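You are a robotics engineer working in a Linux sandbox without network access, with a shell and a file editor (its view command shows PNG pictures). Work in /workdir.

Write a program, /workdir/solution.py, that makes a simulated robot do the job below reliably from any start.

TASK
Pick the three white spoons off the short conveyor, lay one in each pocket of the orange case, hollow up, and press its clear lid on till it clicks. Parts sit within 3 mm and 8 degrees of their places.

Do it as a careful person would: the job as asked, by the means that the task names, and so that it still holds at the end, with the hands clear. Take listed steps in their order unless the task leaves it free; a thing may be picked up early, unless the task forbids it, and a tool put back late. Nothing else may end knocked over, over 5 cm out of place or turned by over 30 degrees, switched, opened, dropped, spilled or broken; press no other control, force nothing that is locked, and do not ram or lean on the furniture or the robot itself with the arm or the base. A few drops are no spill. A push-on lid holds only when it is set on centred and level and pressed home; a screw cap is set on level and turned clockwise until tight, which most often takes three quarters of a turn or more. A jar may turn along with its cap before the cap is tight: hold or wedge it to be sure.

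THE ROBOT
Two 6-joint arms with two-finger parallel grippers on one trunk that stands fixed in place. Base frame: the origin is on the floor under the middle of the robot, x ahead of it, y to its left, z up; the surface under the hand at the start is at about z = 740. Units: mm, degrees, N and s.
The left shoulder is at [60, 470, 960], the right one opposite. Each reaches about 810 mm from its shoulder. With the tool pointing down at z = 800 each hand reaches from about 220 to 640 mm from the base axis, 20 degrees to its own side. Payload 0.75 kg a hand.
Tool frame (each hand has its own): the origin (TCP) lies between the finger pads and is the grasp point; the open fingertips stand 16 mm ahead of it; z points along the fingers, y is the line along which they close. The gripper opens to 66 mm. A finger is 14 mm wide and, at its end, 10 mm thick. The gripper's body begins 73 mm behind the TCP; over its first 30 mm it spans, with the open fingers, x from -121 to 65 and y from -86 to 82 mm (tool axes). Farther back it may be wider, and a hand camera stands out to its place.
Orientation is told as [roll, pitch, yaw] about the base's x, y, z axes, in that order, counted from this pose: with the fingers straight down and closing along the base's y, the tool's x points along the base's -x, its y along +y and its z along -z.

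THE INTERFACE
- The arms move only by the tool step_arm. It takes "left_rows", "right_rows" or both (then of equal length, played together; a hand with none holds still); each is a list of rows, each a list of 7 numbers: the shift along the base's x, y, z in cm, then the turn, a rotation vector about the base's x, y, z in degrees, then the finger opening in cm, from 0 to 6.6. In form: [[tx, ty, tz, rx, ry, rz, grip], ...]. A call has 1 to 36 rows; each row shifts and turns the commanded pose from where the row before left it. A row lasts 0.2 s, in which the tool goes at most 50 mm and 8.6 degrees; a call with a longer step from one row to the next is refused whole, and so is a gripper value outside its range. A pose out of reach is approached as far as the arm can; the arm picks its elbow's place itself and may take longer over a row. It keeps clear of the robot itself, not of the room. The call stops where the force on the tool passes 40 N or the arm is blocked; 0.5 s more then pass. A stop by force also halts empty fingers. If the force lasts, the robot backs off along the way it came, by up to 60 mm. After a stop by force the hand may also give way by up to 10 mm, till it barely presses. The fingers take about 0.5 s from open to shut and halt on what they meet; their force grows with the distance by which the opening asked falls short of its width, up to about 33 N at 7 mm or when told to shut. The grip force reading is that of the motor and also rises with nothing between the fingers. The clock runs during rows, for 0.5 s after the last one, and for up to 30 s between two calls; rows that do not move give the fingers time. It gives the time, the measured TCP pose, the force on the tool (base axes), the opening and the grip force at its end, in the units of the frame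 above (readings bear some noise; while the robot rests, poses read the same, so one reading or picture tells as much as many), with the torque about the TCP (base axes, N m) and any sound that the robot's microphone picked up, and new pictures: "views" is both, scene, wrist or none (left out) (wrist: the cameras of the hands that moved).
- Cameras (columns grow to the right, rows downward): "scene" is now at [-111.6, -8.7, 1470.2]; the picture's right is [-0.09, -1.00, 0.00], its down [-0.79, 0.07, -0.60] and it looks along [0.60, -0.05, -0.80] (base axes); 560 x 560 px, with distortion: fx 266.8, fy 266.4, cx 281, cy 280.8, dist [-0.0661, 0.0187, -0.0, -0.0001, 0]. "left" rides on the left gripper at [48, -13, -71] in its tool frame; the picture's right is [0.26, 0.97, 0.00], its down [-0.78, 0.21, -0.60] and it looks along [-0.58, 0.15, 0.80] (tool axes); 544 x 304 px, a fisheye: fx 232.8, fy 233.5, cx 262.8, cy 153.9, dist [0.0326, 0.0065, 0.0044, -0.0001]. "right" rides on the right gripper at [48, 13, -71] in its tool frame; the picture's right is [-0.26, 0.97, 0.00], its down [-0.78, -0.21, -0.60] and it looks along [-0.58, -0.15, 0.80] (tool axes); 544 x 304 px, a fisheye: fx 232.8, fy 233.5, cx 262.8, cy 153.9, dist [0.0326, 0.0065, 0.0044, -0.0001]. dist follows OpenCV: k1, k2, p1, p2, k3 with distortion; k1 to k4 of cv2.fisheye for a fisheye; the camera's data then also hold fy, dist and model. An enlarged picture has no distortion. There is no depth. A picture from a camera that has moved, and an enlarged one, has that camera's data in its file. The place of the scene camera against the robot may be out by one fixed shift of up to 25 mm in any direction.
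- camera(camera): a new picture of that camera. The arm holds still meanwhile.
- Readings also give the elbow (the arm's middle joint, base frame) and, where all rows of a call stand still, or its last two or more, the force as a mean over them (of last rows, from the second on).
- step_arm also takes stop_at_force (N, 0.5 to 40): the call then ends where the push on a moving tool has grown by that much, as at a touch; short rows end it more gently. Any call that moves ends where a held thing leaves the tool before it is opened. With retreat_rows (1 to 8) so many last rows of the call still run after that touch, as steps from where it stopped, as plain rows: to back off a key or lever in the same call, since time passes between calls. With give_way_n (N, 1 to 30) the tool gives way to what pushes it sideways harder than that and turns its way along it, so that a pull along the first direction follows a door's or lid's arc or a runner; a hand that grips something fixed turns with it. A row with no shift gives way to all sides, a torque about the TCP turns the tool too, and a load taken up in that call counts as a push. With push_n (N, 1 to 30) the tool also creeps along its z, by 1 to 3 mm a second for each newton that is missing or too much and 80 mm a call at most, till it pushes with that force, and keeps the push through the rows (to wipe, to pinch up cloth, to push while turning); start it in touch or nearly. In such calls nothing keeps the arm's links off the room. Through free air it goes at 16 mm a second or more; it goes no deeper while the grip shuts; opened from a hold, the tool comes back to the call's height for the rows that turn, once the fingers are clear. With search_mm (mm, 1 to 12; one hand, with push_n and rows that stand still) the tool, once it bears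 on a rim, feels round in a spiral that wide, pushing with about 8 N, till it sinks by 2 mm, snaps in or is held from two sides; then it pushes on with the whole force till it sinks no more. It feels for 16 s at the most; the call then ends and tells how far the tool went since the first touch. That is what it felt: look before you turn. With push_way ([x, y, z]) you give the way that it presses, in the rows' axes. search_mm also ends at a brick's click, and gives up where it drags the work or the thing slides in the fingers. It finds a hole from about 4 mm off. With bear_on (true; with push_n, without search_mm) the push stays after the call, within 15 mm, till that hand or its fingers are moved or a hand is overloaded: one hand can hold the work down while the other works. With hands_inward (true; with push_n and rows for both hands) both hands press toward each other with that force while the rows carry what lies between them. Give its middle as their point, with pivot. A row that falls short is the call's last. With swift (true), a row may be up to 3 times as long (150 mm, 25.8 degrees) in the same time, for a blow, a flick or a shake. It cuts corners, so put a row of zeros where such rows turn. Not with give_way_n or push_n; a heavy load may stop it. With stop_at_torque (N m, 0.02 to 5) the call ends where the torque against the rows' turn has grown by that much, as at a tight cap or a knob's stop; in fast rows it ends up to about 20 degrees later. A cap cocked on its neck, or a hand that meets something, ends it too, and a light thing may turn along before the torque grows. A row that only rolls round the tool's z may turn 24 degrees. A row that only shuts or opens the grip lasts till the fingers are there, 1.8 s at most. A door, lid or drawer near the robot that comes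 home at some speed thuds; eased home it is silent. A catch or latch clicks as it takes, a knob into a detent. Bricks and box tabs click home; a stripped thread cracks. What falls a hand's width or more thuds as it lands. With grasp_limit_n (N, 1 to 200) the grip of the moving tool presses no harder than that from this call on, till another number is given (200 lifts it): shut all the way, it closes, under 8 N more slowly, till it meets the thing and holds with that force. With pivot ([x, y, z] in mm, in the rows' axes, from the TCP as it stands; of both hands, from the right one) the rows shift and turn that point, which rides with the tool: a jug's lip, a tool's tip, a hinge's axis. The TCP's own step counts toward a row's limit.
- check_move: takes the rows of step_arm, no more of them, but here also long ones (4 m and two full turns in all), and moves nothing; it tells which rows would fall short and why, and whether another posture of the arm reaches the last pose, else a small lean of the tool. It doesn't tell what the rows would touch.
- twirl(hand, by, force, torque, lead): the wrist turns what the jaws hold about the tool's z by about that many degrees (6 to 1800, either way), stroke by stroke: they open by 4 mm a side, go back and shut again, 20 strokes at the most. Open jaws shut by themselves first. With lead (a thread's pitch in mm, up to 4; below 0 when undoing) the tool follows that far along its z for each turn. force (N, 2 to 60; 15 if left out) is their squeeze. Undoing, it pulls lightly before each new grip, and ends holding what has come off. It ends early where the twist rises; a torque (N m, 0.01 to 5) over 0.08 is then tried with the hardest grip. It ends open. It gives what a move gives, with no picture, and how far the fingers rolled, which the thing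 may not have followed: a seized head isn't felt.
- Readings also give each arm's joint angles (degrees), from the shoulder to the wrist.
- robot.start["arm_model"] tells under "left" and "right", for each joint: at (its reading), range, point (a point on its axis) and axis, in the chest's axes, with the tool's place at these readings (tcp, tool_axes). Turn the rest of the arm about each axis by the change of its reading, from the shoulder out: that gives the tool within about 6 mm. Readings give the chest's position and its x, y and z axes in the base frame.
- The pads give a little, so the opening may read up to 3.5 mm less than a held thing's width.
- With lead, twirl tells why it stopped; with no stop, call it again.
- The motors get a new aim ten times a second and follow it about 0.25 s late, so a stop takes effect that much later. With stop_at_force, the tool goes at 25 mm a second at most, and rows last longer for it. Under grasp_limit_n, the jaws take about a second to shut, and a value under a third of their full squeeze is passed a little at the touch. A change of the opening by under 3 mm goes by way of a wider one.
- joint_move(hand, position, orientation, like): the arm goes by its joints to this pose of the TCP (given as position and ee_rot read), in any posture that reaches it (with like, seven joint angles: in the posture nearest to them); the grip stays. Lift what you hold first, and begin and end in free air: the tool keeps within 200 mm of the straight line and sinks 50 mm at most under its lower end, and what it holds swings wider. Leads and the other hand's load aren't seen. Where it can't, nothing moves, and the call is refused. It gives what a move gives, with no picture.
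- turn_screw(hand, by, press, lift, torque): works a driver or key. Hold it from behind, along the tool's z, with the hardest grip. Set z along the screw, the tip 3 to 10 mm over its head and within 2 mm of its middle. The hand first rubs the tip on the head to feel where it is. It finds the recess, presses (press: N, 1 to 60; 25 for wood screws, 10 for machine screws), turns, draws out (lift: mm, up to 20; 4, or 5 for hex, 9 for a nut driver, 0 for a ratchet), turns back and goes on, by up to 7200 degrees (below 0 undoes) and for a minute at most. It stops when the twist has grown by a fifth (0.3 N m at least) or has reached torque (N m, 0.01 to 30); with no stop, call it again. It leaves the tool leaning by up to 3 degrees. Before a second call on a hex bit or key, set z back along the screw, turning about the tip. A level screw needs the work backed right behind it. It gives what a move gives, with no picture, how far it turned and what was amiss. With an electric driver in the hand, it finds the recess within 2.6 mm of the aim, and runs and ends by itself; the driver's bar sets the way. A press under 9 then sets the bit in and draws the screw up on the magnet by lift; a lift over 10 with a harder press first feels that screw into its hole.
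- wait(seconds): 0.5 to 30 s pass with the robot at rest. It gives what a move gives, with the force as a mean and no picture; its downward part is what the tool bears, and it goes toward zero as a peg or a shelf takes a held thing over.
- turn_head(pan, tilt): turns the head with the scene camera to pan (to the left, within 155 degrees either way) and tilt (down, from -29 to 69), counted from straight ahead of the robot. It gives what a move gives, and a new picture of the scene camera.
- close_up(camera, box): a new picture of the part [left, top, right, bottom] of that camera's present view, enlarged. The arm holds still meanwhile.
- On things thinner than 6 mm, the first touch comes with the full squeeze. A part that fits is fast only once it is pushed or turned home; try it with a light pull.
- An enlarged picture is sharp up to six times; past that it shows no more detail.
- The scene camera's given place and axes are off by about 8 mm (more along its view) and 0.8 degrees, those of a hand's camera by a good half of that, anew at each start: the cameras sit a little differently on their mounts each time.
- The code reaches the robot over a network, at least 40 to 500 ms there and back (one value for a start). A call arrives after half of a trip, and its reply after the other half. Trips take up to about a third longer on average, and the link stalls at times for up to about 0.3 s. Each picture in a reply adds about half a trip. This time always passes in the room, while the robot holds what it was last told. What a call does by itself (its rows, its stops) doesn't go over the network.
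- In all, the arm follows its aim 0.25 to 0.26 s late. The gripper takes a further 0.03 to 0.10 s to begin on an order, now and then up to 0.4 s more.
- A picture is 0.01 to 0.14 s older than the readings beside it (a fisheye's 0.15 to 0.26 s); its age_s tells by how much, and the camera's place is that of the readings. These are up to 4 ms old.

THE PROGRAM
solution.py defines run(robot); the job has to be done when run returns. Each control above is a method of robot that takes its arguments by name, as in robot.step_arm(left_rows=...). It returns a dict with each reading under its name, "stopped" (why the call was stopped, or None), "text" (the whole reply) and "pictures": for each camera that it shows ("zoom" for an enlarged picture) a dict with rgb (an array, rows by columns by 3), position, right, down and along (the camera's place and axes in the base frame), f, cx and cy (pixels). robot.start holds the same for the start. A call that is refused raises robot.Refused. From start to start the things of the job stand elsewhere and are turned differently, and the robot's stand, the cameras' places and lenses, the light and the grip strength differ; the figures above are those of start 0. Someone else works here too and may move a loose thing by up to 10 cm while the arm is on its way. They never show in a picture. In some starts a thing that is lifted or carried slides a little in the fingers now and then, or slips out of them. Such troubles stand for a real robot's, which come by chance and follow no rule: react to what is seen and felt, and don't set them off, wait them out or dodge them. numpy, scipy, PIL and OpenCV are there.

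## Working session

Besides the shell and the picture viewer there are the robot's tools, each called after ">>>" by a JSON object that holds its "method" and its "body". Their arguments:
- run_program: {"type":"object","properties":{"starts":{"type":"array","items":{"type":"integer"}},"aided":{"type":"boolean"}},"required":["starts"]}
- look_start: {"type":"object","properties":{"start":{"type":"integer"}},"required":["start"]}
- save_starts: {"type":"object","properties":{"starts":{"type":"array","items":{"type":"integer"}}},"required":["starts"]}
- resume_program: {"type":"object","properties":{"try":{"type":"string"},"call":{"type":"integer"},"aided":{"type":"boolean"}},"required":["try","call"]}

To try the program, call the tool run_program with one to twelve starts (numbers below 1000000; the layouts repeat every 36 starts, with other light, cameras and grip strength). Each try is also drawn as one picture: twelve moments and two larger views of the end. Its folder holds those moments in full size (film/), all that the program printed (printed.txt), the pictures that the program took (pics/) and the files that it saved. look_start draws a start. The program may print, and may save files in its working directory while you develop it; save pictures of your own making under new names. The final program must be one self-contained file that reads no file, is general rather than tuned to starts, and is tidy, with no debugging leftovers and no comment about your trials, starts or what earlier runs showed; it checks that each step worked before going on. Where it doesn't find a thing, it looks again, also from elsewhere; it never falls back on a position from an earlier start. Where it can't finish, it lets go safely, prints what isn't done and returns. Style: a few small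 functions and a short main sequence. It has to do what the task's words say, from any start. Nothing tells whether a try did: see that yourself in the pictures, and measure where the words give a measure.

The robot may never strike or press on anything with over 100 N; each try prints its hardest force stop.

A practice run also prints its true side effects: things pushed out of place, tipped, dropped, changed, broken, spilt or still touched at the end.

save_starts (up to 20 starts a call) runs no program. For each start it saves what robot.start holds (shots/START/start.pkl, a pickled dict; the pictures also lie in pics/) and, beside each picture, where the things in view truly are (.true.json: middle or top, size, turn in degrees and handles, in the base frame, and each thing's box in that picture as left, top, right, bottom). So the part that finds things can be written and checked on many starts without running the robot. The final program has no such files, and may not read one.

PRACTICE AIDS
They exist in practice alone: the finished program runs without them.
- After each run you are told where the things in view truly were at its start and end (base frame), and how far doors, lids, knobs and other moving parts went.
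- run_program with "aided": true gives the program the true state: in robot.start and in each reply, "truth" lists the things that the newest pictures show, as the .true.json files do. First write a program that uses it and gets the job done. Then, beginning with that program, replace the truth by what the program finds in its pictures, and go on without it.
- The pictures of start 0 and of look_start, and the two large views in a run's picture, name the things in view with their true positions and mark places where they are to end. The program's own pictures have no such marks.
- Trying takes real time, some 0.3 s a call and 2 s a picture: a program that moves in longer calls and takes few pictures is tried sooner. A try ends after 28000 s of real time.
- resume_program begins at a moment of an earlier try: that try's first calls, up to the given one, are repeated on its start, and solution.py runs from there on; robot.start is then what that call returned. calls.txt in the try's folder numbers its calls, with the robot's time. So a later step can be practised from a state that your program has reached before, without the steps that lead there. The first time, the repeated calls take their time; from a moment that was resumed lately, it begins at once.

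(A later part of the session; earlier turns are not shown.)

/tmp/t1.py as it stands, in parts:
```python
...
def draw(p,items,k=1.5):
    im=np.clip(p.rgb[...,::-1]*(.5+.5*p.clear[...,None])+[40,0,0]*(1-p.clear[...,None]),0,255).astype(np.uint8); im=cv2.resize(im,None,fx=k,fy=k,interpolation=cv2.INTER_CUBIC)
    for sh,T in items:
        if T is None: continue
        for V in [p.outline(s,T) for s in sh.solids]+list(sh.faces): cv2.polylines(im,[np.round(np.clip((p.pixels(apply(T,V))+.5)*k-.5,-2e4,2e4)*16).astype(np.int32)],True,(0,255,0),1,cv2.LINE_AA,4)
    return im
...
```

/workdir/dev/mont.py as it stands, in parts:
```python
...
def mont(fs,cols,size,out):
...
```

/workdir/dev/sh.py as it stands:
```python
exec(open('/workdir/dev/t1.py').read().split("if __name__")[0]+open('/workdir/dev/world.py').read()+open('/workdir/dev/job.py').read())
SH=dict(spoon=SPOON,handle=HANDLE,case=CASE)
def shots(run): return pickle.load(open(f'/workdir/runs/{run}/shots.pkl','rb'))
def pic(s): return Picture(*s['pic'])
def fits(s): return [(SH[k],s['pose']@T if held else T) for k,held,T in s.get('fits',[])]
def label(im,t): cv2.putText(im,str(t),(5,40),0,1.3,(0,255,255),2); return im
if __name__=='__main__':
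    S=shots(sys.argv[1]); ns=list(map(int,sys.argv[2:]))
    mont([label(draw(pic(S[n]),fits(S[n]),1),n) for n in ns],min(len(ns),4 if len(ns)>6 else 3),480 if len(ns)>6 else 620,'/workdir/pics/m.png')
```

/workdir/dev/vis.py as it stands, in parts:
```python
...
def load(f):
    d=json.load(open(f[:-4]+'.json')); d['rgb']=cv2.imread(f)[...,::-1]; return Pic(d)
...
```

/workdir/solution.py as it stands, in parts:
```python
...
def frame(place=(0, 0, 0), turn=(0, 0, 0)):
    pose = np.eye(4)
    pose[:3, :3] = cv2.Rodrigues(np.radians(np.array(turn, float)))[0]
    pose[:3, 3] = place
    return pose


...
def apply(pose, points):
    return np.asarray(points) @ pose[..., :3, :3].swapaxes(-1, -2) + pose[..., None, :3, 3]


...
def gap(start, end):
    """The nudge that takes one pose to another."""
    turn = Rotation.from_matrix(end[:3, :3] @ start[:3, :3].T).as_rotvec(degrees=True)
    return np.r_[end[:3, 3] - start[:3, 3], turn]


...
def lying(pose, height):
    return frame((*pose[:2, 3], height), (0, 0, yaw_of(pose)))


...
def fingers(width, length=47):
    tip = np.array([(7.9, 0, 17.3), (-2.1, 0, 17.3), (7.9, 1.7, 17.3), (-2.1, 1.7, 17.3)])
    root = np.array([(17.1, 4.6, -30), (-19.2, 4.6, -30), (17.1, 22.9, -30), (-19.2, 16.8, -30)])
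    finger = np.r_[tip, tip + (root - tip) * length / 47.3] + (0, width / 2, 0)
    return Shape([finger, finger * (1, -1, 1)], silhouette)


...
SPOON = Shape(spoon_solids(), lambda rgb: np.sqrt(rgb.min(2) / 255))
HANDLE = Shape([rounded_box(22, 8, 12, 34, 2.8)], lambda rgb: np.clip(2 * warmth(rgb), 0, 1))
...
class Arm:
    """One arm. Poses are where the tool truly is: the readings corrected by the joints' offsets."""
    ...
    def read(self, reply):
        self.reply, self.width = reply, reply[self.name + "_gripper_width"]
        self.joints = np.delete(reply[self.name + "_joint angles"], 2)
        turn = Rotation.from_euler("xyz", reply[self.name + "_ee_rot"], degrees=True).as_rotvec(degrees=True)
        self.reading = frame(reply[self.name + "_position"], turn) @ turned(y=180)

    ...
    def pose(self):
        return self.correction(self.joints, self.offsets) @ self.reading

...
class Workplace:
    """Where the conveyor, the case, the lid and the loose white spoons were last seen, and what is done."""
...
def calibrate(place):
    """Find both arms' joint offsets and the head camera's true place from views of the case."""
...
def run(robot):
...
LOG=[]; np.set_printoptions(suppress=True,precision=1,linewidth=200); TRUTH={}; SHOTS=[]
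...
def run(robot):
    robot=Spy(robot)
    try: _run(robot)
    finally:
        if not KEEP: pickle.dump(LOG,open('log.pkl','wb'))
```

View /workdir/pics/m.png

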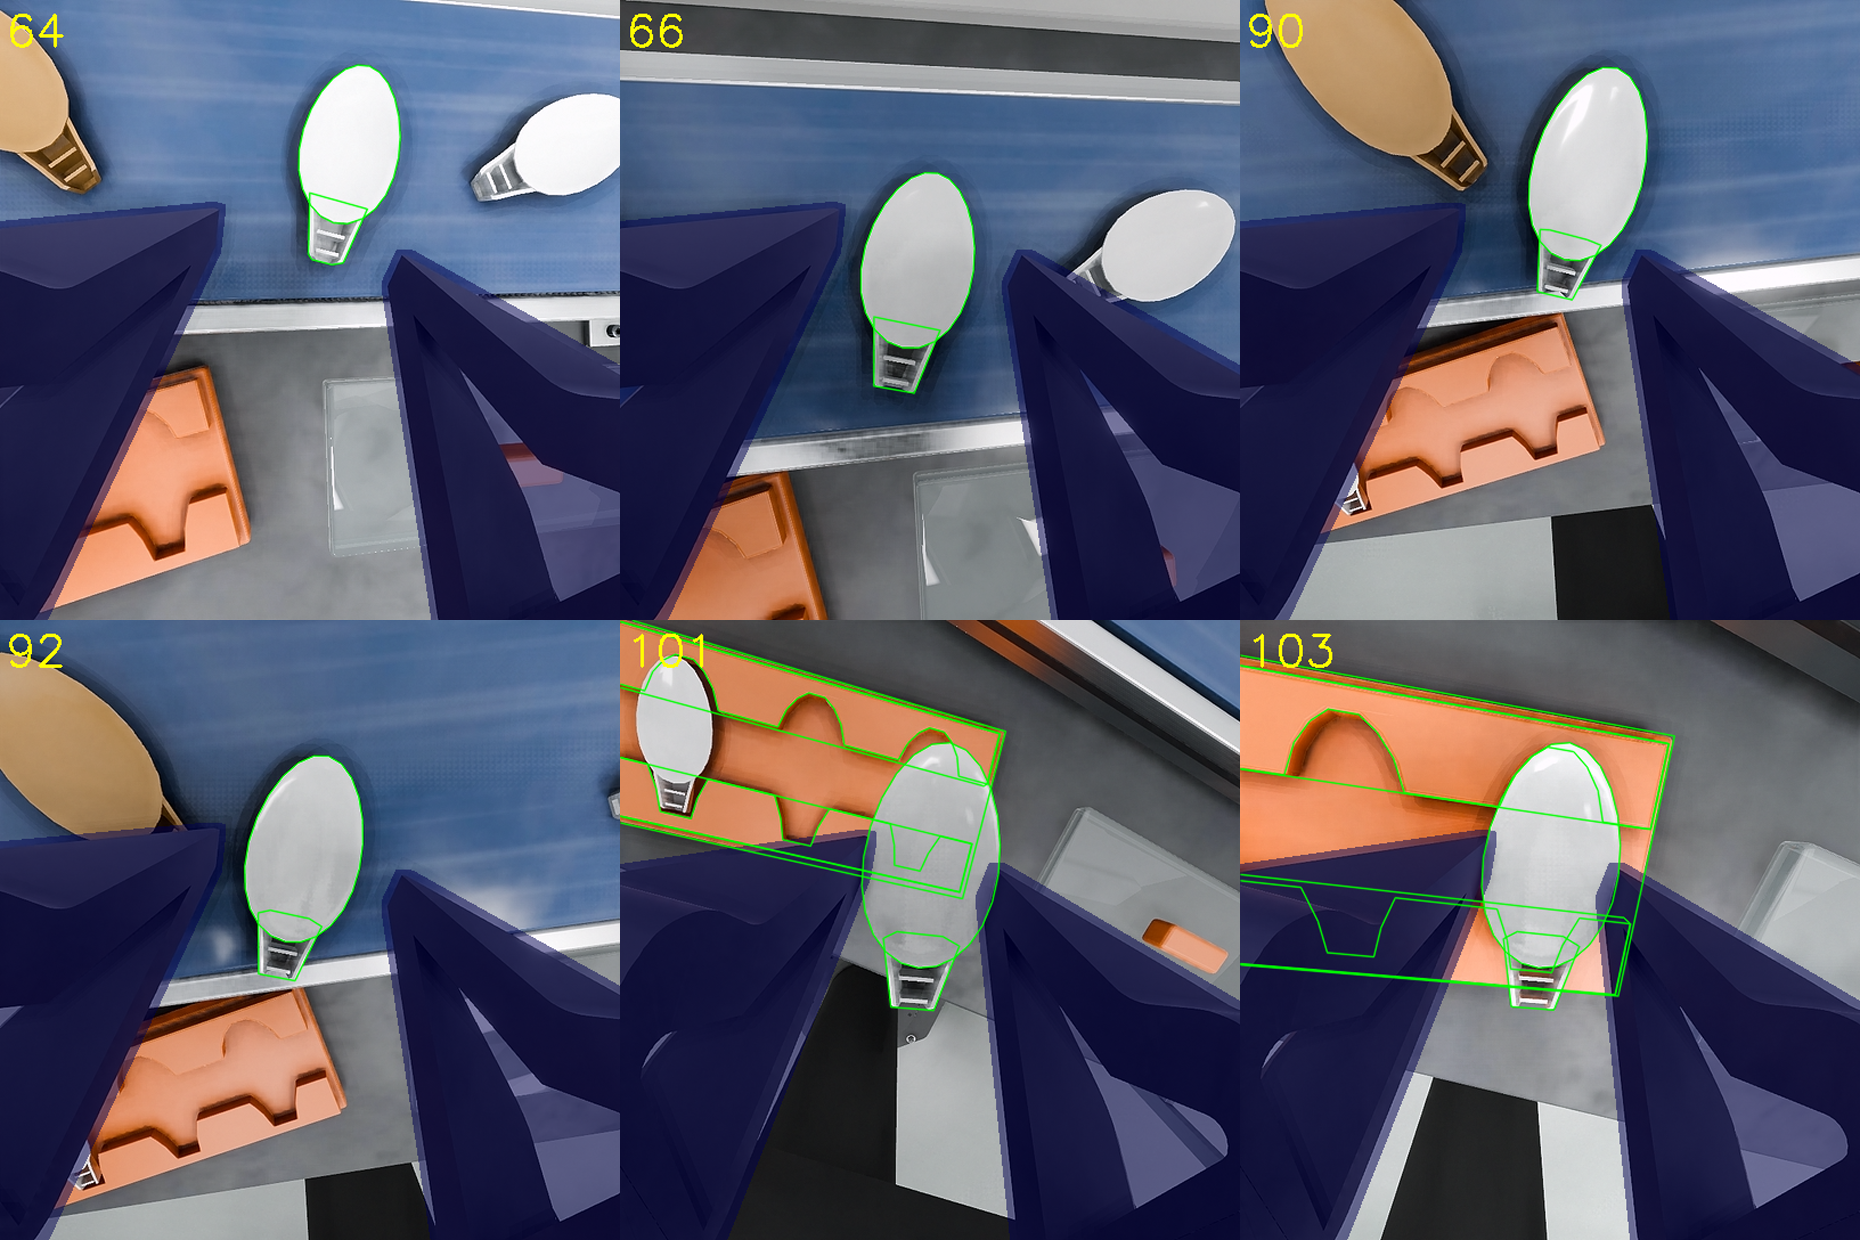

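```bash
cd /workdir && cat > dev/rp.py <<'E'
"""python3 rp.py RUN : replay with the solution that ran, cache the shots and the poses"""
import sys,pickle,os,io,contextlib
sys.path.insert(0,'/workdir/dev')
run_=sys.argv[1]; d=f'/workdir/runs/{run_}'
exec(open(d+'/solution.py').read())
class Replay:
    class Refused(Exception): pass
    def __init__(s,L): s.L=L; s.i=0; s.start=L[0][2]
    def __getattr__(s,k):
        def g(**kw):
            s.i+=1; assert s.L[s.i][0]==k,(s.i,k,s.L[s.i][0]); return s.L[s.i][2]
        return g
KEEP=True
L=pickle.load(open(d+'/log.pkl','rb'))[:int(sys.argv[2]) if len(sys.argv)>2 else None]; ARMS={}; POSES={}; GOAL=[None]
_wrap_look=Arm.look
def _look(a):
    p=_wrap_look(a); ARMS[len(LOG)-1]=dict(name=a.name,pose=a.pose,mount=a.mount,width=a.width,pic=tuple(p),truth=LOG[-1][2].get('truth',[]),joints=a.joints); return p
Arm.look=_look
_rd=Arm.read
def _read(a,r):
    _rd(a,r); POSES[len(LOG)-1]=dict(name=a.name,pose=a.pose,width=a.width,force=r[a.name+'_ft_force'],goal=GOAL[0],opening=a.opening,truth=r.get('truth',[]),joints=a.joints,reading=a.reading,offsets=a.offsets)
Arm.read=_read
_st=Arm.settle
def _settle(a,g,*b,**k):
    GOAL[0]=g
    try: return _st(a,g,*b,**k)
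    finally: GOAL[0]=None
Arm.settle=_settle
try:
    with contextlib.redirect_stdout(io.StringIO()): run(Replay(L))
except (AssertionError,IndexError) as e: print('stopped',e)
for n,p,sh,T in SHOTS: ARMS[n].setdefault('fits',[]).append(('spoon' if sh is SPOON else 'handle' if sh is HANDLE else 'case', p.pose[2,3]<500, T))
pickle.dump(ARMS,open(d+'/shots.pkl','wb')); pickle.dump(POSES,open(d+'/poses.pkl','wb'))
E
cat > dev/ps.py <<'E'
"""python3 ps.py RUN [a b]: settle steps with fingertip heights"""
exec(open('/workdir/dev/sh.py').read().split("if __name__=='__main__':\n    S=")[0])
np.set_printoptions(precision=1)
P=pickle.load(open(f'/workdir/runs/{sys.argv[1]}/poses.pkl','rb')); a,b=map(int,sys.argv[2:4]) if len(sys.argv)>2 else (0,9999); prev=None
for n,s in P.items():
    if a<=n<b and (len(sys.argv)>2 or s['goal'] is not None or (prev and prev['goal'] is not None)):
        tips=[apply(s['pose'],f[:4])[:,2].min() for f in fingers(s['width']).solids]
        near=[f"{t['name'][-4:]}{[int(v) for v in t['centre']]} {t['yaw']:.0f} t{t['tilt']}" for t in s['truth'] if 'yaw' in t and (norm(t['centre'][:2]-s['pose'][:2,3])<35 or (t['name']=='spoon case' and norm(t['centre'][:2]-s['pose'][:2,3])<100))]
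        print(n,s['name'][0],s['pose'][:3,3],'tips',np.array(tips),'err',None if s['goal'] is None else gap(s['goal'],s['pose']),s['force'],s['width'],*near)
    prev=s
E
export OMP_NUM_THREADS=1; python3 dev/rp.py 022_start38 240 & python3 dev/rp.py 022_start39 210; wait; python3 dev/ps.py 022_start38; python3 dev/ps.py 022_start39
```

```text
stopped list index out of range
stopped list index out of range
43 l [508.4 217.8 831.6] tips [814.3 814.1] err [ 2.8 -1.4  2.6 -0.4 -0.6 -0.2] [0.8, 0.0, 3.2] 48.1 poon[505, 223, 814] 130 t0
44 l [506.2 218.9 829. ] tips [811.6 811.6] err [ 0.6 -0.3 -0.1 -0.2 -0.1 -0.2] [1.6, 0.3, 1.4] 48.1 poon[505, 223, 814] 130 t0
45 l [503.  219.5 826.9] tips [809.5 809.6] err None [-3.1, 2.6, 3.2] 32.9 poon[504, 222, 814] 132 t0
51 l [381.8 191.  781.1] tips [763.8 763.8] err [-3.1 -1.4 -1.2  0.1 -0.2  0.2] [-4.5, 2.6, 2.7] 33.0 case[394, 132, 750] -78 t0 poon[378, 192, 768] 13 t1
52 l [384.2 192.2 780.8] tips [763.5 763.4] err [-0.7 -0.2 -1.5 -0.1  0.1  0.2] [-5.8, 4.3, 1.4] 33.0 case[394, 132, 750] -78 t0 poon[381, 193, 768] 13 t1
53 l [385.  192.5 774.6] tips [757.1 757.2] err [ 0.2  0.1  0.7  0.2  0.2 -0.2] [-5.7, 3.6, 2.2] 33.0 case[394, 132, 750] -78 t0 poon[381, 194, 762] 12 t1
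54 l [385.7 192.3 774.6] tips [757.2 757.2] err None [-4.0, 1.7, 2.3] 44.0 case[394, 132, 750] -78 t0 poon[382, 193, 758] 14 t0
67 l [527.7 -14.2 829.4] tips [814.8 814.9] err [ 2.2 -3.8  2.9  0.1 -0.2 -0.4] [-2.1, 1.5, 2.9] 48.2 poon[536, -11, 814] -14 t0
68 l [526.8 -12.7 828.2] tips [813.9 813.5] err [ 1.3 -2.3  1.7 -0.6 -0.4  0.1] [9.4, -12.3, -0.8] 48.2 poon[536, -11, 814] -14 t0
69 l [525.6 -10.  828.6] tips [814.1 813.8] err [ 0.1  0.4  2.1 -0.4 -0.1  0. ] [9.4, -11.7, -1.8] 48.2 poon[536, -11, 814] -14 t0
70 l [524.9  -9.3 829. ] tips [814.3 814.4] err [-0.6  1.1  2.5  0.1  0.   0.1] [-4.8, 7.6, 5.5] 47.9 poon[536, -11, 814] -14 t0
71 l [524.9  -9.6 828.9] tips [814.2 814.3] err [-0.6  0.8  2.4  0.2  0.1 -0. ] [-10.6, 12.9, 6.9] 47.4 poon[536, -11, 814] -14 t0
72 l [522.8 -16.6 828.3] tips [813.8 813.8] err None [1.0, -1.5, 4.4] 15.1 poon[554, -21, 816] -19 t34
93 l [516.9  36.2 835.7] tips [818.9 818.7] err [ 2.  -5.5  6.8 -0.5 -0.4 -0.4] [0.3, -0.5, 4.8] 47.9 poon[520, 42, 814] -20 t0
94 l [516.3  37.7 835.7] tips [819.  818.7] err [ 1.4 -4.   6.8 -0.7 -1.1 -0.6] [9.1, -9.5, 3.4] 47.7 poon[520, 42, 814] -20 t0
95 l [516.3  38.7 835.2] tips [818.4 818.2] err [ 1.4 -3.   6.2 -0.6 -1.1 -0.4] [5.9, -6.3, 11.1] 47.7 poon[520, 42, 814] -20 t0
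96 l [516.5  38.8 835.2] tips [818.4 818.3] err [ 1.6 -3.   6.3 -0.5 -1.  -0.3] [-2.4, -0.6, 11.7] 47.7 poon[520, 42, 814] -20 t0
97 l [516.5  38.9 835. ] tips [818.2 818.1] err [ 1.6 -2.8  6.1 -0.4 -0.7 -0.3] [7.1, -9.1, 15.2] 47.7 poon[520, 42, 814] -20 t0
98 l [515.8  41.7 829.1] tips [812.2 811.9] err None [4.0, -5.1, 14.5] 32.8 poon[521, 44, 815] -14 t2
104 l [400.7  75.4 781.8] tips [764.6 764.7] err [-1.2  0.9 -1.9  0.5  0.3  0. ] [-6.0, 6.4, 2.1] 32.8 case[394, 132, 750] -78 t0 poon[405, 77, 767] 13 t2
105 l [402.9  74.1 782.6] tips [765.6 765.4] err [ 1.  -0.5 -1.   0.1 -0.2  0.1] [2.6, -2.5, -3.5] 32.8 case[394, 132, 750] -78 t0 poon[408, 76, 768] 13 t2
106 l [401.9  73.3 783.2] tips [766.2 765.9] err [-0.  -1.2 -0.5 -0.1  0.1  0.1] [4.9, -6.1, -4.1] 32.8 case[394, 132, 750] -78 t0 poon[407, 75, 769] 13 t2
107 l [402.4  73.5 783.8] tips [766.9 766.5] err [ 0.4 -1.1  0.2 -0.2  0.1  0. ] [4.4, -7.5, -5.0] 32.8 case[394, 132, 750] -78 t0 poon[407, 75, 769] 13 t2
108 l [402.3  74.3 783.9] tips [766.9 766.7] err [ 0.3 -0.2  0.3 -0.1  0.  -0.1] [5.0, -6.1, -3.1] 32.8 case[394, 132, 750] -78 t0 poon[407, 76, 769] 13 t2
109 l [403.   75.7 778.5] tips [761.5 761.2] err [ 1.   1.1  3.3 -0.1 -0.4  0. ] [1.3, -1.4, 2.4] 32.8 case[394, 132, 750] -78 t0 poon[408, 77, 764] 13 t1
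110 l [400.6  75.8 774. ] tips [756.9 756.8] err [-1.4  1.2 -1.1  0.2  0.1  0.1] [-4.7, 6.3, 2.1] 32.8 case[394, 134, 750] -78 t0 poon[405, 77, 759] 13 t2
111 l [400.8  75.6 773.7] tips [756.6 756.5] err [-1.2  1.  -1.4  0.2  0.1 -0. ] [-4.7, 5.3, 3.2] 32.8 case[394, 134, 750] -78 t0 poon[406, 77, 759] 13 t2
112 l [401.4  75.  773.6] tips [756.6 756.4] err None [-2.6, 2.7, 3.3] 43.8 case[394, 134, 750] -78 t0 poon[406, 77, 758] 13 t0
124 r [ 549.1 -100.7  832.1] tips [818.  814.1] err [-0.3  0.5  2.9  0.3 -0.5 -0.1] [1.6, -0.3, 3.3] 48.2 poon[542, -92, 814] -66 t0
125 r [ 549.3 -100.7  832. ] tips [817.8 814.1] err [-0.1  0.6  2.8  0.2 -0.1 -0.2] [-6.3, -3.3, 4.5] 48.2 poon[542, -92, 814] -66 t0
126 r [ 549.4 -100.7  831.9] tips [817.7 814. ] err [ 0.   0.6  2.7  0.4 -0.1 -0.3] [-4.2, -2.3, 5.9] 48.1 poon[542, -92, 814] -66 t0
127 r [ 549.7 -100.5  831.7] tips [817.4 814. ] err [ 0.3  0.7  2.5  0.3  0.2 -0.1] [-9.5, -5.4, 7.7] 48.2 poon[542, -92, 814] -66 t0
128 r [ 549.6 -100.5  831.7] tips [817.5 813.9] err [0.2 0.7 2.5 0.3 0.  0. ] [11.1, 4.1, 5.1] 48.5 poon[542, -92, 814] -66 t0
129 r [ 549.2 -101.4  831.4] tips [816.6 814. ] err None [-1.1, -2.2, 2.3] 33.1 poon[543, -92, 814] -66 t1
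133 r [522.7  -5.3 830.9] tips [816.  813.6] err [ 1.1 -2.3  0.9 -0.  -0.  -0.4] [-8.4, -6.9, 2.9] 33.1 poon[523, 6, 814] -90 t1
134 r [522.9  -4.2 830.9] tips [816.1 813.7] err [ 1.4 -1.2  1.   0.1  0.   0.1] [-10.5, -9.6, 4.2] 33.1 poon[524, 7, 814] -90 t1
135 r [524.3  -4.2 831.6] tips [817.2 813.8] err None [5.6, 4.5, 0.7] 44.0 poon[524, 7, 814] -90 t0
145 l [523.7   8.3 830.2] tips [813.9 814.4] err [ 1.1 -1.3  1.6 -0.2 -0.5  0.4] [6.4, -2.7, 3.8] 48.3 poon[524, 7, 814] -90 t0
146 l [522.7   8.7 830.1] tips [814.2 814.1] err [ 0.1 -0.9  1.5 -0.3  0.1  0. ] [-9.1, 6.0, 1.4] 48.2 poon[524, 7, 814] -90 t0
147 l [522.5   9.8 830.1] tips [814. 814.] err [-0.   0.2  1.4  0.  -0.  -0.1] [4.2, -3.2, -0.5] 48.0 poon[524, 7, 814] -90 t0
148 l [523.4   9.4 829.8] tips [813.8 813.8] err [ 0.8 -0.2  1.2 -0.4  0.   0.1] [5.2, -1.9, 7.1] 48.6 poon[524, 7, 814] -90 t0
149 l [523.1   9.5 829.8] tips [813.9 813.7] err [ 0.5 -0.1  1.2 -0.3  0.2  0.2] [-7.8, 6.1, 3.3] 48.1 poon[524, 7, 814] -90 t0
150 l [520.7   8.5 829.8] tips [813.8 813.7] err None [-4.3, 4.6, 6.7] 32.9 poon[523, 6, 814] -93 t1
157 l [387.2 130.3 781.9] tips [765.4 765.9] err [-0.  -1.2 -1.8  0.2  0.3 -0. ] [-4.1, 4.9, 2.4] 32.9 case[394, 134, 750] -78 t0 poon[393, 134, 767] 12 t2
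158 l [389.2 128.7 784.1] tips [767.8 768. ] err [ 2.1 -2.8  0.4 -0.2 -0.4  0.2] [3.8, -6.2, -4.2] 32.9 case[394, 134, 750] -78 t0 poon[395, 132, 769] 12 t1
159 l [388.  130.3 784.8] tips [768.5 768.6] err [ 0.8 -1.2  1.1 -0.3 -0.3  0.1] [4.2, -6.7, -3.8] 32.9 case[394, 134, 750] -78 t0 poon[394, 134, 770] 12 t1
160 l [388.  130.5 784.9] tips [768.5 768.8] err [ 0.8 -1.   1.2 -0.1 -0.2 -0.2] [3.1, -4.6, -3.7] 32.9 case[394, 134, 750] -78 t0 poon[394, 134, 770] 12 t1
161 l [386.5 132.9 782.5] tips [766.  766.4] err [-0.7  1.4 -1.2  0.1  0.3 -0.2] [1.5, -3.8, -0.1] 32.9 case[394, 134, 750] -78 t0 poon[392, 136, 768] 12 t2
162 l [386.7 134.3 782.9] tips [766.3 767. ] err [-0.5  2.8 -0.8  0.5  0.1 -0. ] [-1.6, 4.2, 1.9] 32.9 case[394, 134, 750] -78 t0 poon[392, 138, 769] 12 t2
163 l [386.9 132.8 783.4] tips [767.  767.4] err [-0.3  1.4 -0.3  0.1 -0.   0.1] [-2.7, 3.3, 2.0] 32.9 case[394, 134, 750] -78 t0 poon[393, 136, 769] 12 t2
164 l [387.4 130.6 784.4] tips [768.  768.3] err [ 0.2 -0.9  0.7 -0.1  0.2  0.1] [-3.7, 6.4, 1.8] 32.9 case[394, 134, 750] -78 t0 poon[393, 134, 770] 12 t2
165 l [387.6 131.5 775.8] tips [759.4 759.7] err [ 0.4  0.1  0.6  0.  -0.1  0.3] [-1.5, 2.4, 2.6] 32.9 case[394, 134, 750] -78 t0 poon[393, 135, 761] 13 t2
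166 l [387.6 129.5 775.3] tips [759.  759.1] err None [0.6, -1.5, 1.1] 43.8 case[394, 134, 750] -78 t0 poon[393, 134, 758] 13 t0
177 r [ 403.6 -111.7  775. ] tips [757.8 757.6] err [-1.4  0.8  1.   0.1 -0.3  0.1] [0.3, 0.4, 2.0] 32.7  lid[403, -107, 757] -90 t0
178 r [ 403.3 -112.5  773.5] tips [756.2 756.1] err [-1.8  0.  -0.5 -0.  -0.1  0.1] [-3.0, -3.1, 2.9] 32.7  lid[403, -107, 757] -90 t0
179 r [ 403.2 -113.4  772.1] tips [754.7 754.9] err [-1.9 -0.8 -1.8 -0.   0.4 -0.1] [-6.0, -5.0, 1.2] 32.7  lid[403, -107, 757] -90 t0
180 r [ 406.  -112.5  775.2] tips [757.8 757.9] err [ 1.   0.1  1.2 -0.1  0.   0.1] [-2.4, -1.9, -1.9] 32.7  lid[403, -107, 757] -90 t0
181 r [ 407.2 -111.1  775.3] tips [758.1 757.9] err [ 2.2  1.4  1.3  0.2 -0.3 -0.2] [4.8, 5.0, -1.4] 32.7  lid[403, -107, 757] -90 t0
182 r [ 406.7 -110.7  775.4] tips [758.1 758. ] err None [5.5, 4.0, 0.1] 15.1  lid[406, -107, 757] -90 t0
186 r [ 366.6 -101.3  776.6] tips [759.2 759.3] err [ 0.3 -3.3 -0.7 -0.3  0.4 -0.5] [-5.5, -4.9, 2.7] 15.1  lid[365, -97, 758] -90 t1
187 r [367.1 -98.4 776.2] tips [758.9 758.9] err [ 0.8 -0.4 -1.1 -0.2  0.2 -0.2] [-5.3, -5.6, 1.1] 15.1  lid[366, -94, 758] -90 t1
188 r [367.4 -98.4 776.2] tips [758.8 758.9] err None [-1.1, -1.2, -0.5] 40.1  lid[366, -94, 757] -90 t0
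198 l [363.7 -89.5 779.3] tips [762.2 762.4] err [ 0.8 -2.2  3.6 -0.4 -0.2  0.2] [0.6, -0.1, 2.0] 31.6  lid[366, -94, 757] -90 t0
199 l [362.2 -87.2 774. ] tips [757. 757.] err [-0.8  0.1 -1.7  0.  -0.   0.1] [3.6, -5.0, 3.1] 31.7  lid[366, -94, 757] -90 t0
200 l [361.7 -86.1 774. ] tips [757.  756.9] err [-1.3  1.2 -1.7  0.4  0.1 -0.1] [-8.5, 11.1, 2.0] 31.6  lid[366, -94, 757] -90 t0
201 l [363.  -89.6 779.6] tips [762.6 762.6] err [ 0.  -2.3  3.9 -0.1 -0.  -0.2] [-3.1, 2.2, -1.2] 31.6  lid[366, -94, 757] -90 t0
202 l [362.7 -87.5 774.1] tips [757.2 757.2] err [-0.3 -0.2 -1.5 -0.1 -0.  -0.4] [1.1, -1.5, -1.5] 31.6  lid[366, -94, 757] -90 t0
203 l [363.4 -87.6 774.4] tips [757.4 757.5] err None [2.8, -4.3, -0.4] 15.2  lid[367, -94, 757] -90 t0
209 l [396.8 133.3 802.7] tips [786.1 785.2] err [-2.7 -3.5 -0.   0.   0.1 -0.2] [-5.9, 3.6, 2.1] 15.2 case[394, 134, 750] -78 t0 poon[393, 134, 758] 13 t0  lid[397, 128, 786] -78 t4
210 l [400.7 136.9 802.5] tips [785.9 785. ] err [ 1.1  0.1 -0.2 -0.2 -0.1  0.3] [3.7, -3.6, -4.8] 15.2 case[394, 134, 750] -78 t0 poon[393, 134, 758] 13 t0  lid[401, 131, 786] -78 t3
211 l [399.8 137.4 802.3] tips [785.7 784.8] err [ 0.3  0.6 -0.4 -0.  -0.  -0.1] [3.0, -1.4, -5.1] 15.2 case[394, 134, 750] -78 t0 poon[393, 134, 758] 13 t0  lid[400, 132, 786] -78 t3
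212 l [400.5 136.3 797.3] tips [780.7 779.8] err [ 1.  -0.5  2.6 -0.2 -0.2 -0. ] [0.3, 0.8, 2.0] 15.2 case[394, 134, 750] -78 t0 poon[393, 134, 758] 13 t0  lid[401, 131, 781] -78 t3
213 l [400.5 136.4 795.8] tips [779.1 778.2] err [ 1.  -0.4  1.  -0.2 -0.2  0.1] [1.5, 0.2, 2.3] 15.2 case[394, 134, 750] -78 t0 poon[393, 134, 758] 13 t0  lid[401, 131, 779] -78 t3
214 l [391.5 142.2 793.5] tips [776.9 776. ] err None [6.8, -5.2, -4.9] 15.2 case[392, 136, 750] -78 t0 poon[391, 137, 758] 13 t0  lid[392, 136, 777] -78 t3
43 l [537.9 355.4 831.2] tips [813.9 813.9] err [ 0.5  1.4 -0.1  0.   0.   0.3] [0.7, -0.3, 1.7] 47.9 poon[532, 363, 814] -51 t7
44 l [537.3 354.9 830.5] tips [813.2 813.1] err [-0.2  0.9 -0.8 -0.  -0.1  0.1] [6.0, -1.2, -2.1] 47.9 poon[532, 363, 814] -51 t7
45 l [536.  353.6 830.6] tips [813.2 813.3] err [-1.4 -0.4 -0.7 -0.   0.2 -0. ] [1.0, -0.8, -2.5] 47.9 poon[532, 363, 814] -51 t7
46 l [536.6 354.2 831.2] tips [813.9 813.9] err [-0.9  0.2 -0.1  0.1  0.2 -0.1] [-0.9, 1.3, -3.1] 47.9 poon[532, 363, 814] -51 t7
47 l [537.5 354.8 831.3] tips [813.9 814. ] err [ 0.1  0.8 -0.  -0.   0.1  0.1] [-0.1, 0.4, -2.4] 47.9 poon[532, 363, 814] -51 t7
48 l [537.8 354.9 831.9] tips [814.6 814.5] err None [-0.1, -1.0, -0.9] 32.9 poon[531, 364, 814] -51 t7
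54 l [398.3 224.7 782.6] tips [765.9 764.5] err [-1.7  0.7 -1.8 -0.1 -0.1  0. ] [-5.2, 3.9, 1.9] 32.9 case[386, 166, 750] -91 t0 poon[386, 227, 768] -1 t2
55 l [400.  224.4 784.4] tips [767.8 766.2] err [ 0.   0.3  0.   0.1  0.2 -0.1] [-5.6, 3.2, 1.2] 32.9 case[386, 166, 750] -91 t0 poon[388, 227, 770] -1 t2
56 l [401.4 223.6 779.4] tips [762.6 761.2] err [ 1.4 -0.4  3.4 -0.1 -0.1 -0.1] [-1.2, -0.1, 5.3] 32.9 case[386, 166, 750] -92 t0 poon[389, 226, 764] -1 t2
57 l [401.8 223.4 779.2] tips [762.4 761. ] err [ 1.8 -0.7  3.2 -0.2 -0.2 -0. ] [0.1, 0.8, 12.3] 32.9 case[386, 166, 750] -92 t0 poon[390, 226, 764] -1 t2
58 l [402.4 223.2 778.9] tips [762.1 760.8] err [ 2.4 -0.9  2.9 -0.4 -0.6 -0. ] [-2.4, 2.4, 15.9] 32.9 case[387, 165, 750] -92 t0 poon[390, 225, 764] -1 t2
59 l [403.1 223.4 779.3] tips [762.7 761. ] err None [-1.2, 2.8, 14.4] 43.2 case[387, 161, 750] -92 t0 poon[391, 223, 758] 0 t0
70 l [547.4 107.2 832.1] tips [814.6 814.8] err [ 2.7 -1.2  2.5 -0.1 -0.3  0.4] [1.6, -1.5, 1.9] 47.6 poon[544, 109, 814] -83 t0
71 l [545.3 107.9 828.4] tips [811.  811.1] err [ 0.6 -0.6 -1.1 -0.1 -0.2 -0. ] [13.9, -9.2, -0.7] 47.8 poon[544, 109, 814] -83 t0
72 l [544.9 107.7 828.3] tips [810.9 810.8] err [ 0.2 -0.7 -1.3 -0.1  0.  -0.1] [12.0, -8.0, -2.6] 47.7 poon[544, 109, 814] -83 t0
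73 l [542.3 109.3 829.2] tips [812.  811.4] err [-2.4  0.9 -0.4  0.5  0.7 -0.1] [-2.7, 2.3, -1.8] 47.7 poon[544, 109, 814] -83 t0
74 l [545.5 107.4 829.6] tips [812.1 812.2] err [ 0.8 -1.  -0.  -0.1 -0.2 -0. ] [6.0, -4.4, -1.8] 47.7 poon[544, 109, 814] -83 t0
75 l [545.5 107.6 830. ] tips [812.6 812.7] err None [1.5, -0.9, -0.1] 32.8 poon[543, 109, 814] -84 t0
82 l [384.  101.4 782.3] tips [764.7 765.2] err [-0.9  3.6 -1.9  0.4  0.5  0.3] [-4.2, 5.9, 1.7] 32.8 case[387, 161, 750] -92 t0 poon[383, 104, 768] -2 t1
83 l [385.4  98.9 783.2] tips [765.6 766. ] err [ 0.4  1.1 -1.   0.1  0.3  0.2] [-4.4, 6.0, 2.0] 32.8 case[387, 161, 750] -92 t0 poon[384, 101, 768] -2 t1
84 l [385.9  96.2 783.5] tips [766.  766.2] err [ 0.9 -1.6 -0.7 -0.1 -0.3 -0.2] [2.1, -3.1, -3.7] 32.8 case[387, 161, 750] -92 t0 poon[385, 98, 769] -2 t1
85 l [384.3  98.  783.5] tips [765.9 766.4] err [-0.7  0.2 -0.7  0.4  0.  -0. ] [2.7, -3.7, -4.3] 32.8 case[387, 161, 750] -92 t0 poon[383, 100, 769] -2 t1
86 l [386.6  95.3 779. ] tips [761.7 761.6] err [ 1.7 -2.5  3.3 -0.7 -0.2 -0.1] [0.9, -1.4, 2.2] 32.8 case[387, 161, 750] -92 t0 poon[385, 97, 764] -2 t1
87 l [385.6  97.7 776. ] tips [758.5 758.7] err [ 0.6 -0.1  0.3 -0.2 -0.3  0.1] [1.2, -0.5, 2.2] 32.8 case[387, 161, 750] -92 t0 poon[384, 100, 761] -2 t1
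88 l [383.5  99.4 772.9] tips [755.2 755.8] err None [0.0, 0.3, 1.6] 43.9 case[387, 161, 750] -92 t0 poon[384, 100, 758] -2 t0
101 l [546.7  24.6 830.9] tips [814.9 814.7] err [ 4.1 -0.5  3.7 -0.3 -0.   0.1] [0.3, 0.3, 2.4] 47.8 poon[554, 24, 814] 162 t0
102 l [545.7  24.6 828.1] tips [812.2 812. ] err [ 3.2 -0.5  1.  -0.3 -0.2  0. ] [9.8, -10.4, -0.9] 47.8 poon[554, 24, 814] 162 t0
103 l [543.6  25.7 827.9] tips [812.  811.9] err [ 1.   0.7  0.8 -0.3 -0.5 -0.2] [10.2, -10.3, -1.9] 48.0 poon[554, 24, 814] 162 t0
104 l [541.7  26.4 828.1] tips [812. 812.] err [-0.8  1.3  0.9 -0.   0.   0.1] [-4.3, 7.6, 2.7] 48.0 poon[554, 24, 814] 162 t0
105 l [542.   26.1 827.9] tips [811.7 811.9] err [-0.6  1.   0.7  0.2  0.2  0.2] [-9.2, 10.3, 5.3] 48.1 poon[554, 24, 814] 162 t0
106 l [542.6  26.6 827.8] tips [811.6 811.8] err None [-5.7, 8.7, 5.1] 33.0 poon[555, 24, 814] 162 t0
110 l [374.6  28.7 757.2] tips [741.  741.2] err [-1.   3.7 -2.8  0.3  0.3  0.1] [-1.3, 6.2, 2.5] 33.0 poon[387, 30, 744] 179 t0
111 l [375.   25.  758.5] tips [742.5 742.5] err [-0.5 -0.  -1.4 -0.  -0.  -0.1] [-3.4, 6.3, 3.6] 33.0 poon[388, 26, 746] 179 t0
112 l [375.7  24.9 758.7] tips [742.6 742.7] err None [-2.5, 6.5, 2.4] 44.4 poon[388, 26, 744] 179 t0
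123 l [383.   26.  755.9] tips [738.5 738.6] err [ 1.4  2.  -1.5  0.1  0.3 -0. ] [-3.4, 5.8, 4.7] 48.3 poon[388, 26, 744] 179 t0
124 l [381.4  24.5 755.8] tips [738.4 738.5] err [-0.2  0.5 -1.6  0.1  0.1  0.1] [3.4, -4.8, -3.0] 48.3 poon[388, 26, 744] 179 t0
125 l [381.2  24.  755.8] tips [738.5 738.5] err [-0.3  0.  -1.5  0.  -0.1 -0.1] [6.0, -7.7, -3.8] 48.3 poon[388, 26, 744] 179 t0
126 l [381.   24.6 756. ] tips [738.7 738.8] err [-0.6  0.6 -1.3  0.1  0.  -0.1] [2.5, -5.5, -3.9] 48.3 poon[388, 26, 744] 179 t0
127 l [380.7  24.8 757. ] tips [739.6 739.8] err [-0.9  0.8 -0.3  0.2  0.  -0.1] [3.3, -4.0, -4.2] 48.3 poon[388, 26, 744] 179 t0
128 l [381.2  24.5 757.4] tips [740.1 740.1] err None [2.6, -4.2, 0.4] 33.2 poon[388, 26, 744] 179 t0
134 l [398.9 158.6 783.7] tips [766.2 766.4] err [ 0.5 -0.2  0.7 -0.5 -0.5  0.2] [0.4, -1.3, 2.5] 33.2 case[387, 161, 750] -92 t0 poon[388, 161, 770] -2 t1
135 l [396.8 160.8 773.5] tips [756.3 756.1] err [-1.6  2.  -1.   0.1  0.1  0.2] [-0.7, 2.2, 3.2] 33.2 case[387, 161, 750] -92 t0 poon[386, 163, 759] -2 t0
136 l [397.  160.4 772.7] tips [755.6 755.2] err [-1.4  1.7 -1.8  0.3  0.3  0.1] [-4.2, 5.6, 2.1] 33.2 case[387, 161, 750] -92 t0 poon[386, 163, 759] -2 t0
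137 l [397.3 159.1 773.2] tips [756.  755.7] err [-1.1  0.3 -1.3  0.2  0.1 -0.3] [0.7, -0.3, -3.4] 33.2 case[387, 161, 750] -92 t0 poon[386, 161, 759] -2 t0
138 l [398.2 158.3 773.6] tips [756.4 756.2] err None [3.6, -2.0, -3.6] 44.1 case[387, 161, 750] -92 t0 poon[386, 161, 758] -2 t0
149 r [ 368.7 -147.5  773. ] tips [755.6 755.6] err [-2.2 -0.4 -0.4 -0.1 -0.  -0.1] [1.6, -0.1, 3.3] 32.2  lid[373, -141, 757] 90 t0
150 r [ 367.2 -148.5  771.6] tips [754.1 754.3] err [-3.7 -1.4 -1.7 -0.5  0.4  0.4] [-4.8, -3.9, 2.3] 32.2  lid[373, -141, 757] 90 t0
151 r [ 369.8 -147.2  772.4] tips [754.9 755.1] err [-1.1 -0.1 -1.   0.1  0.3  0.1] [-5.8, -4.5, 1.9] 32.2  lid[373, -141, 757] 90 t0
152 r [ 371.6 -146.9  773.6] tips [756.2 756.2] err [ 0.7  0.1  0.2  0.  -0.   0.2] [-0.6, -1.6, -4.0] 32.2  lid[373, -141, 757] 90 t0
153 r [ 373.3 -145.6  774.3] tips [757.  756.9] err None [1.6, 1.6, 0.0] 15.4  lid[377, -140, 758] 90 t0
157 r [363.1 -56.6 776.9] tips [759.5 759.5] err [-1.5 -2.1 -0.5 -0.2 -0.1 -0.1] [-2.5, -3.2, 1.6] 15.4  lid[366, -51, 760] 90 t0
158 r [363.  -56.  775.3] tips [757.8 757.9] err [-1.5 -1.5 -2.1 -0.5  0.2 -0.1] [-5.9, -6.8, 2.1] 15.4  lid[366, -51, 758] 90 t1
159 r [363.6 -54.9 775.4] tips [758.  758.1] err None [-2.9, -3.0, 1.6] 40.1  lid[366, -51, 757] 90 t0
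169 l [369.2 -47.8 773.6] tips [756.2 756.2] err [ 2.1 -0.4  1.1 -0.1  0.1  0.2] [-6.1, 10.9, 2.2] 32.2  lid[366, -51, 757] 90 t0
170 l [368.4 -47.7 773.3] tips [755.9 755.8] err [ 1.3 -0.3  0.8  0.   0.2  0.2] [2.1, -3.5, -2.3] 32.2  lid[366, -51, 757] 90 t0
171 l [367.4 -49.2 773.4] tips [756.  756.1] err [ 0.3 -1.8  0.9 -0.2 -0.1 -0.2] [6.0, -9.4, -3.1] 32.2  lid[366, -51, 757] 90 t0
172 l [366.  -47.5 770.1] tips [752.8 752.7] err [-1.  -0.1 -2.4  0.   0.1 -0.2] [7.7, -13.3, -3.0] 32.2  lid[366, -51, 757] 90 t0
173 l [366.3 -47.8 771.6] tips [754.2 754.3] err [-0.7 -0.4 -0.9 -0.2 -0.1 -0. ] [7.4, -13.0, -3.5] 32.2  lid[366, -51, 757] 90 t0
174 l [366.8 -46.7 772.1] tips [754.6 754.7] err None [2.4, -4.5, 0.1] 15.2  lid[364, -50, 757] 90 t0
180 l [391.5 160.7 801. ] tips [784.1 783.1] err [-2.4  1.3 -1.   0.3  0.2 -0.1] [-5.0, 4.9, 0.5] 15.2 case[387, 161, 750] -92 t0 poon[386, 161, 758] -2 t0  lid[388, 158, 785] 88 t4
181 l [393.8 159.2 801.3] tips [784.3 783.4] err [-0.  -0.2 -0.7  0.1  0.2 -0.2] [-6.4, 4.6, 1.5] 15.2 case[387, 161, 750] -92 t0 poon[386, 161, 758] -2 t0  lid[391, 156, 785] 88 t4
182 l [396.5 157.6 795.6] tips [778.5 777.8] err [ 2.7 -1.8  1.6 -0.1 -0.4  0.2] [0.1, 0.1, 1.7] 15.2 case[387, 161, 750] -92 t0 poon[386, 161, 758] -2 t0  lid[394, 155, 779] 88 t3
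183 l [394.5 159.2 794. ] tips [777.  776.1] err [ 0.6 -0.2 -0.  -0.3  0.   0. ] [5.2, -4.9, -3.6] 15.2 case[387, 161, 750] -92 t0 poon[386, 161, 758] -2 t0  lid[392, 156, 778] 88 t4
184 l [387.2 167.  794.1] tips [777.1 776.2] err None [6.4, -5.5, -3.5] 15.2 case[384, 164, 750] -92 t0 poon[384, 165, 758] -2 t0  lid[384, 164, 778] 88 t4
```

```bash
cd /workdir && cat > dev/t16.py <<'E'
"""calibration replay with prints: t16.py RUN n"""
import sys,pickle
d=f'/workdir/runs/{sys.argv[1]}'
exec(open('/workdir/dev/sh.py').read().split("if __name__=='__main__':\n    S=")[0])
exec(open(d+'/solution.py').read().split('import pickle,time')[0])
class Replay:
    class Refused(Exception): pass
    def __init__(s,L): s.L=L; s.i=0; s.start=L[0][2]
    def __getattr__(s,k):
        def g(**kw):
            s.i+=1; assert s.L[s.i][0]==k,(s.i,k,s.L[s.i][0]); return s.L[s.i][2]
        return g
L=pickle.load(open(d+'/log.pkl','rb'))[:int(sys.argv[2])]; R=Replay(L); out=[]; REC=[]
_fit=fit
def fit(p,sh,*a,**k):
    r=_fit(p,sh,*a,**k); REC.append(r); return r
_loc=locate
def locate(p,sh,*a):
    REC.clear(); r=_loc(p,sh,*a); T,sc=max(REC,key=lambda f:f[1],default=(None,0))
    print(R.i,r is not None,[round(f[1],2) for f in REC],None if T is None else gap(frame((0,0,740)),lying(T,T[2,3]))[[0,1,2,5]],None if T is None else np.degrees(T[2,:2]),'cam',p.pose[:3,3].round())
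    if p.pose[2,3]<1300: out.append(label(draw(p,[(sh,T)],1),R.i))
    return r
_ls=least_squares
def least_squares(*a,**k):
    r=_ls(*a,**k); print(r.x); print(r.fun[:-12].reshape(-1,6).round(1),np.percentile(abs(r.fun),92)); return r
place=Workplace(R)
for k in range(3):
    try: calibrate(place); break
    except Setback as e: print(e,[gap(a.given_mount,a.mount) for a in place.arms])
    except IndexError: break
print([t for t in L[0][2]['truth'] if t['name']=='spoon case'])
mont(out[:12],4,480,'/workdir/pics/m.png')
E
export OMP_NUM_THREADS=1; python3 dev/t16.py 022_start36 60
```

```text
9 True [np.float64(0.8), np.float64(0.49), np.float64(0.18), np.float64(0.19)] [408.61  94.23  21.61 116.5 ] [-0.09  0.52] cam [-107.    0. 1475.]
12 False [np.float64(0.38), np.float64(0.03)] [407.69  71.14  14.69 115.26] [0.71 2.14] cam [331.  25. 951.]
14 True [np.float64(0.78), np.float64(0.07)] [412.15  77.73   1.72 114.59] [-1.51  0.93] cam [486. 182. 948.]
16 True [np.float64(0.66), np.float64(0.06)] [413.21  82.98  -2.06 115.5 ] [0.35 1.01] cam [363. 187. 964.]
18 True [np.float64(0.67), np.float64(0.17)] [413.28  76.97  -1.21 115.13] [-0.14  0.66] cam [294.  87. 947.]
21 False [np.float64(0.2), np.float64(0.04)] [423.11  81.28  12.69 117.81] [-5.29 -3.47] cam [440. 156. 974.]
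25 False [np.float64(0.12), np.float64(0.02)] [429.13  55.98   8.01 112.11] [ 3.09 -4.27] cam [490.  -7. 933.]
27 True [np.float64(0.64), np.float64(0.05)] [425.07  74.37   1.42 116.38] [-1.87  0.11] cam [363.   3. 962.]
29 False [np.float64(0.11), np.float64(0.02)] [427.85  45.17  23.37 117.14] [-2.08 -2.04] cam [397. -56. 926.]
31 False [np.float64(0.28), np.float64(0.11)] [414.78  74.25   2.46 112.39] [-3.   -0.97] cam [271.  41. 924.]
34 True [np.float64(0.87), np.float64(0.43)] [420.31  75.38  -4.91 117.03] [-1.37  0.89] cam [464.  49. 973.]
the right camera does not show the case [array([ 0.26, -0.14, -5.24, -0.06,  0.22, -0.3 ]), array([ 5.29, -2.58,  2.05, -0.2 ,  0.21,  0.76])]
37 True [np.float64(0.8), np.float64(0.49), np.float64(0.18), np.float64(0.19)] [408.54  94.2   21.71 116.51] [-0.09  0.52] cam [-107.    0. 1475.]
40 True [np.float64(0.76), np.float64(0.04)] [414.69  82.79  -2.61 115.17] [1.1  1.28] cam [330.  25. 950.]
42 True [np.float64(0.77), np.float64(0.04)] [412.26  77.53   1.75 114.61] [-1.45  1.14] cam [486. 183. 949.]
44 True [np.float64(0.57), np.float64(0.04)] [412.76  83.53  -1.19 115.24] [0.53 0.4 ] cam [362. 189. 963.]
46 True [np.float64(0.75), np.float64(0.23)] [413.28  78.02  -1.46 114.87] [-0.04  0.19] cam [294.  86. 946.]
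49 False [np.float64(0.24), np.float64(0.05)] [421.69  80.96  10.02 117.2 ] [-4.05 -2.76] cam [440. 156. 974.]
53 False [np.float64(0.18), np.float64(0.06)] [417.93  74.77  10.86 117.33] [-0.18 -2.07] cam [486. -10. 930.]
55 True [np.float64(0.86), np.float64(0.04)] [425.55  75.42   0.26 116.13] [-1.77 -1.15] cam [361.   5. 965.]
57 False [np.float64(0.09), np.float64(0.05)] [427.72  45.38  22.67 117.12] [-2.3  -2.11] cam [397. -57. 923.]
59 False [np.float64(0.13), np.float64(0.14)] [392.84 129.9   -2.7  114.82] [-3.06 -0.3 ] cam [270.  42. 925.]
[{'name': 'spoon case', 'centre': [417.0, 81.0, 750.0], 'size': [192.0, 92.0, 21.0], 'yaw': 116.0, 'tilt': 0, 'foot_top_z': [740.0, 761.0]}]
```

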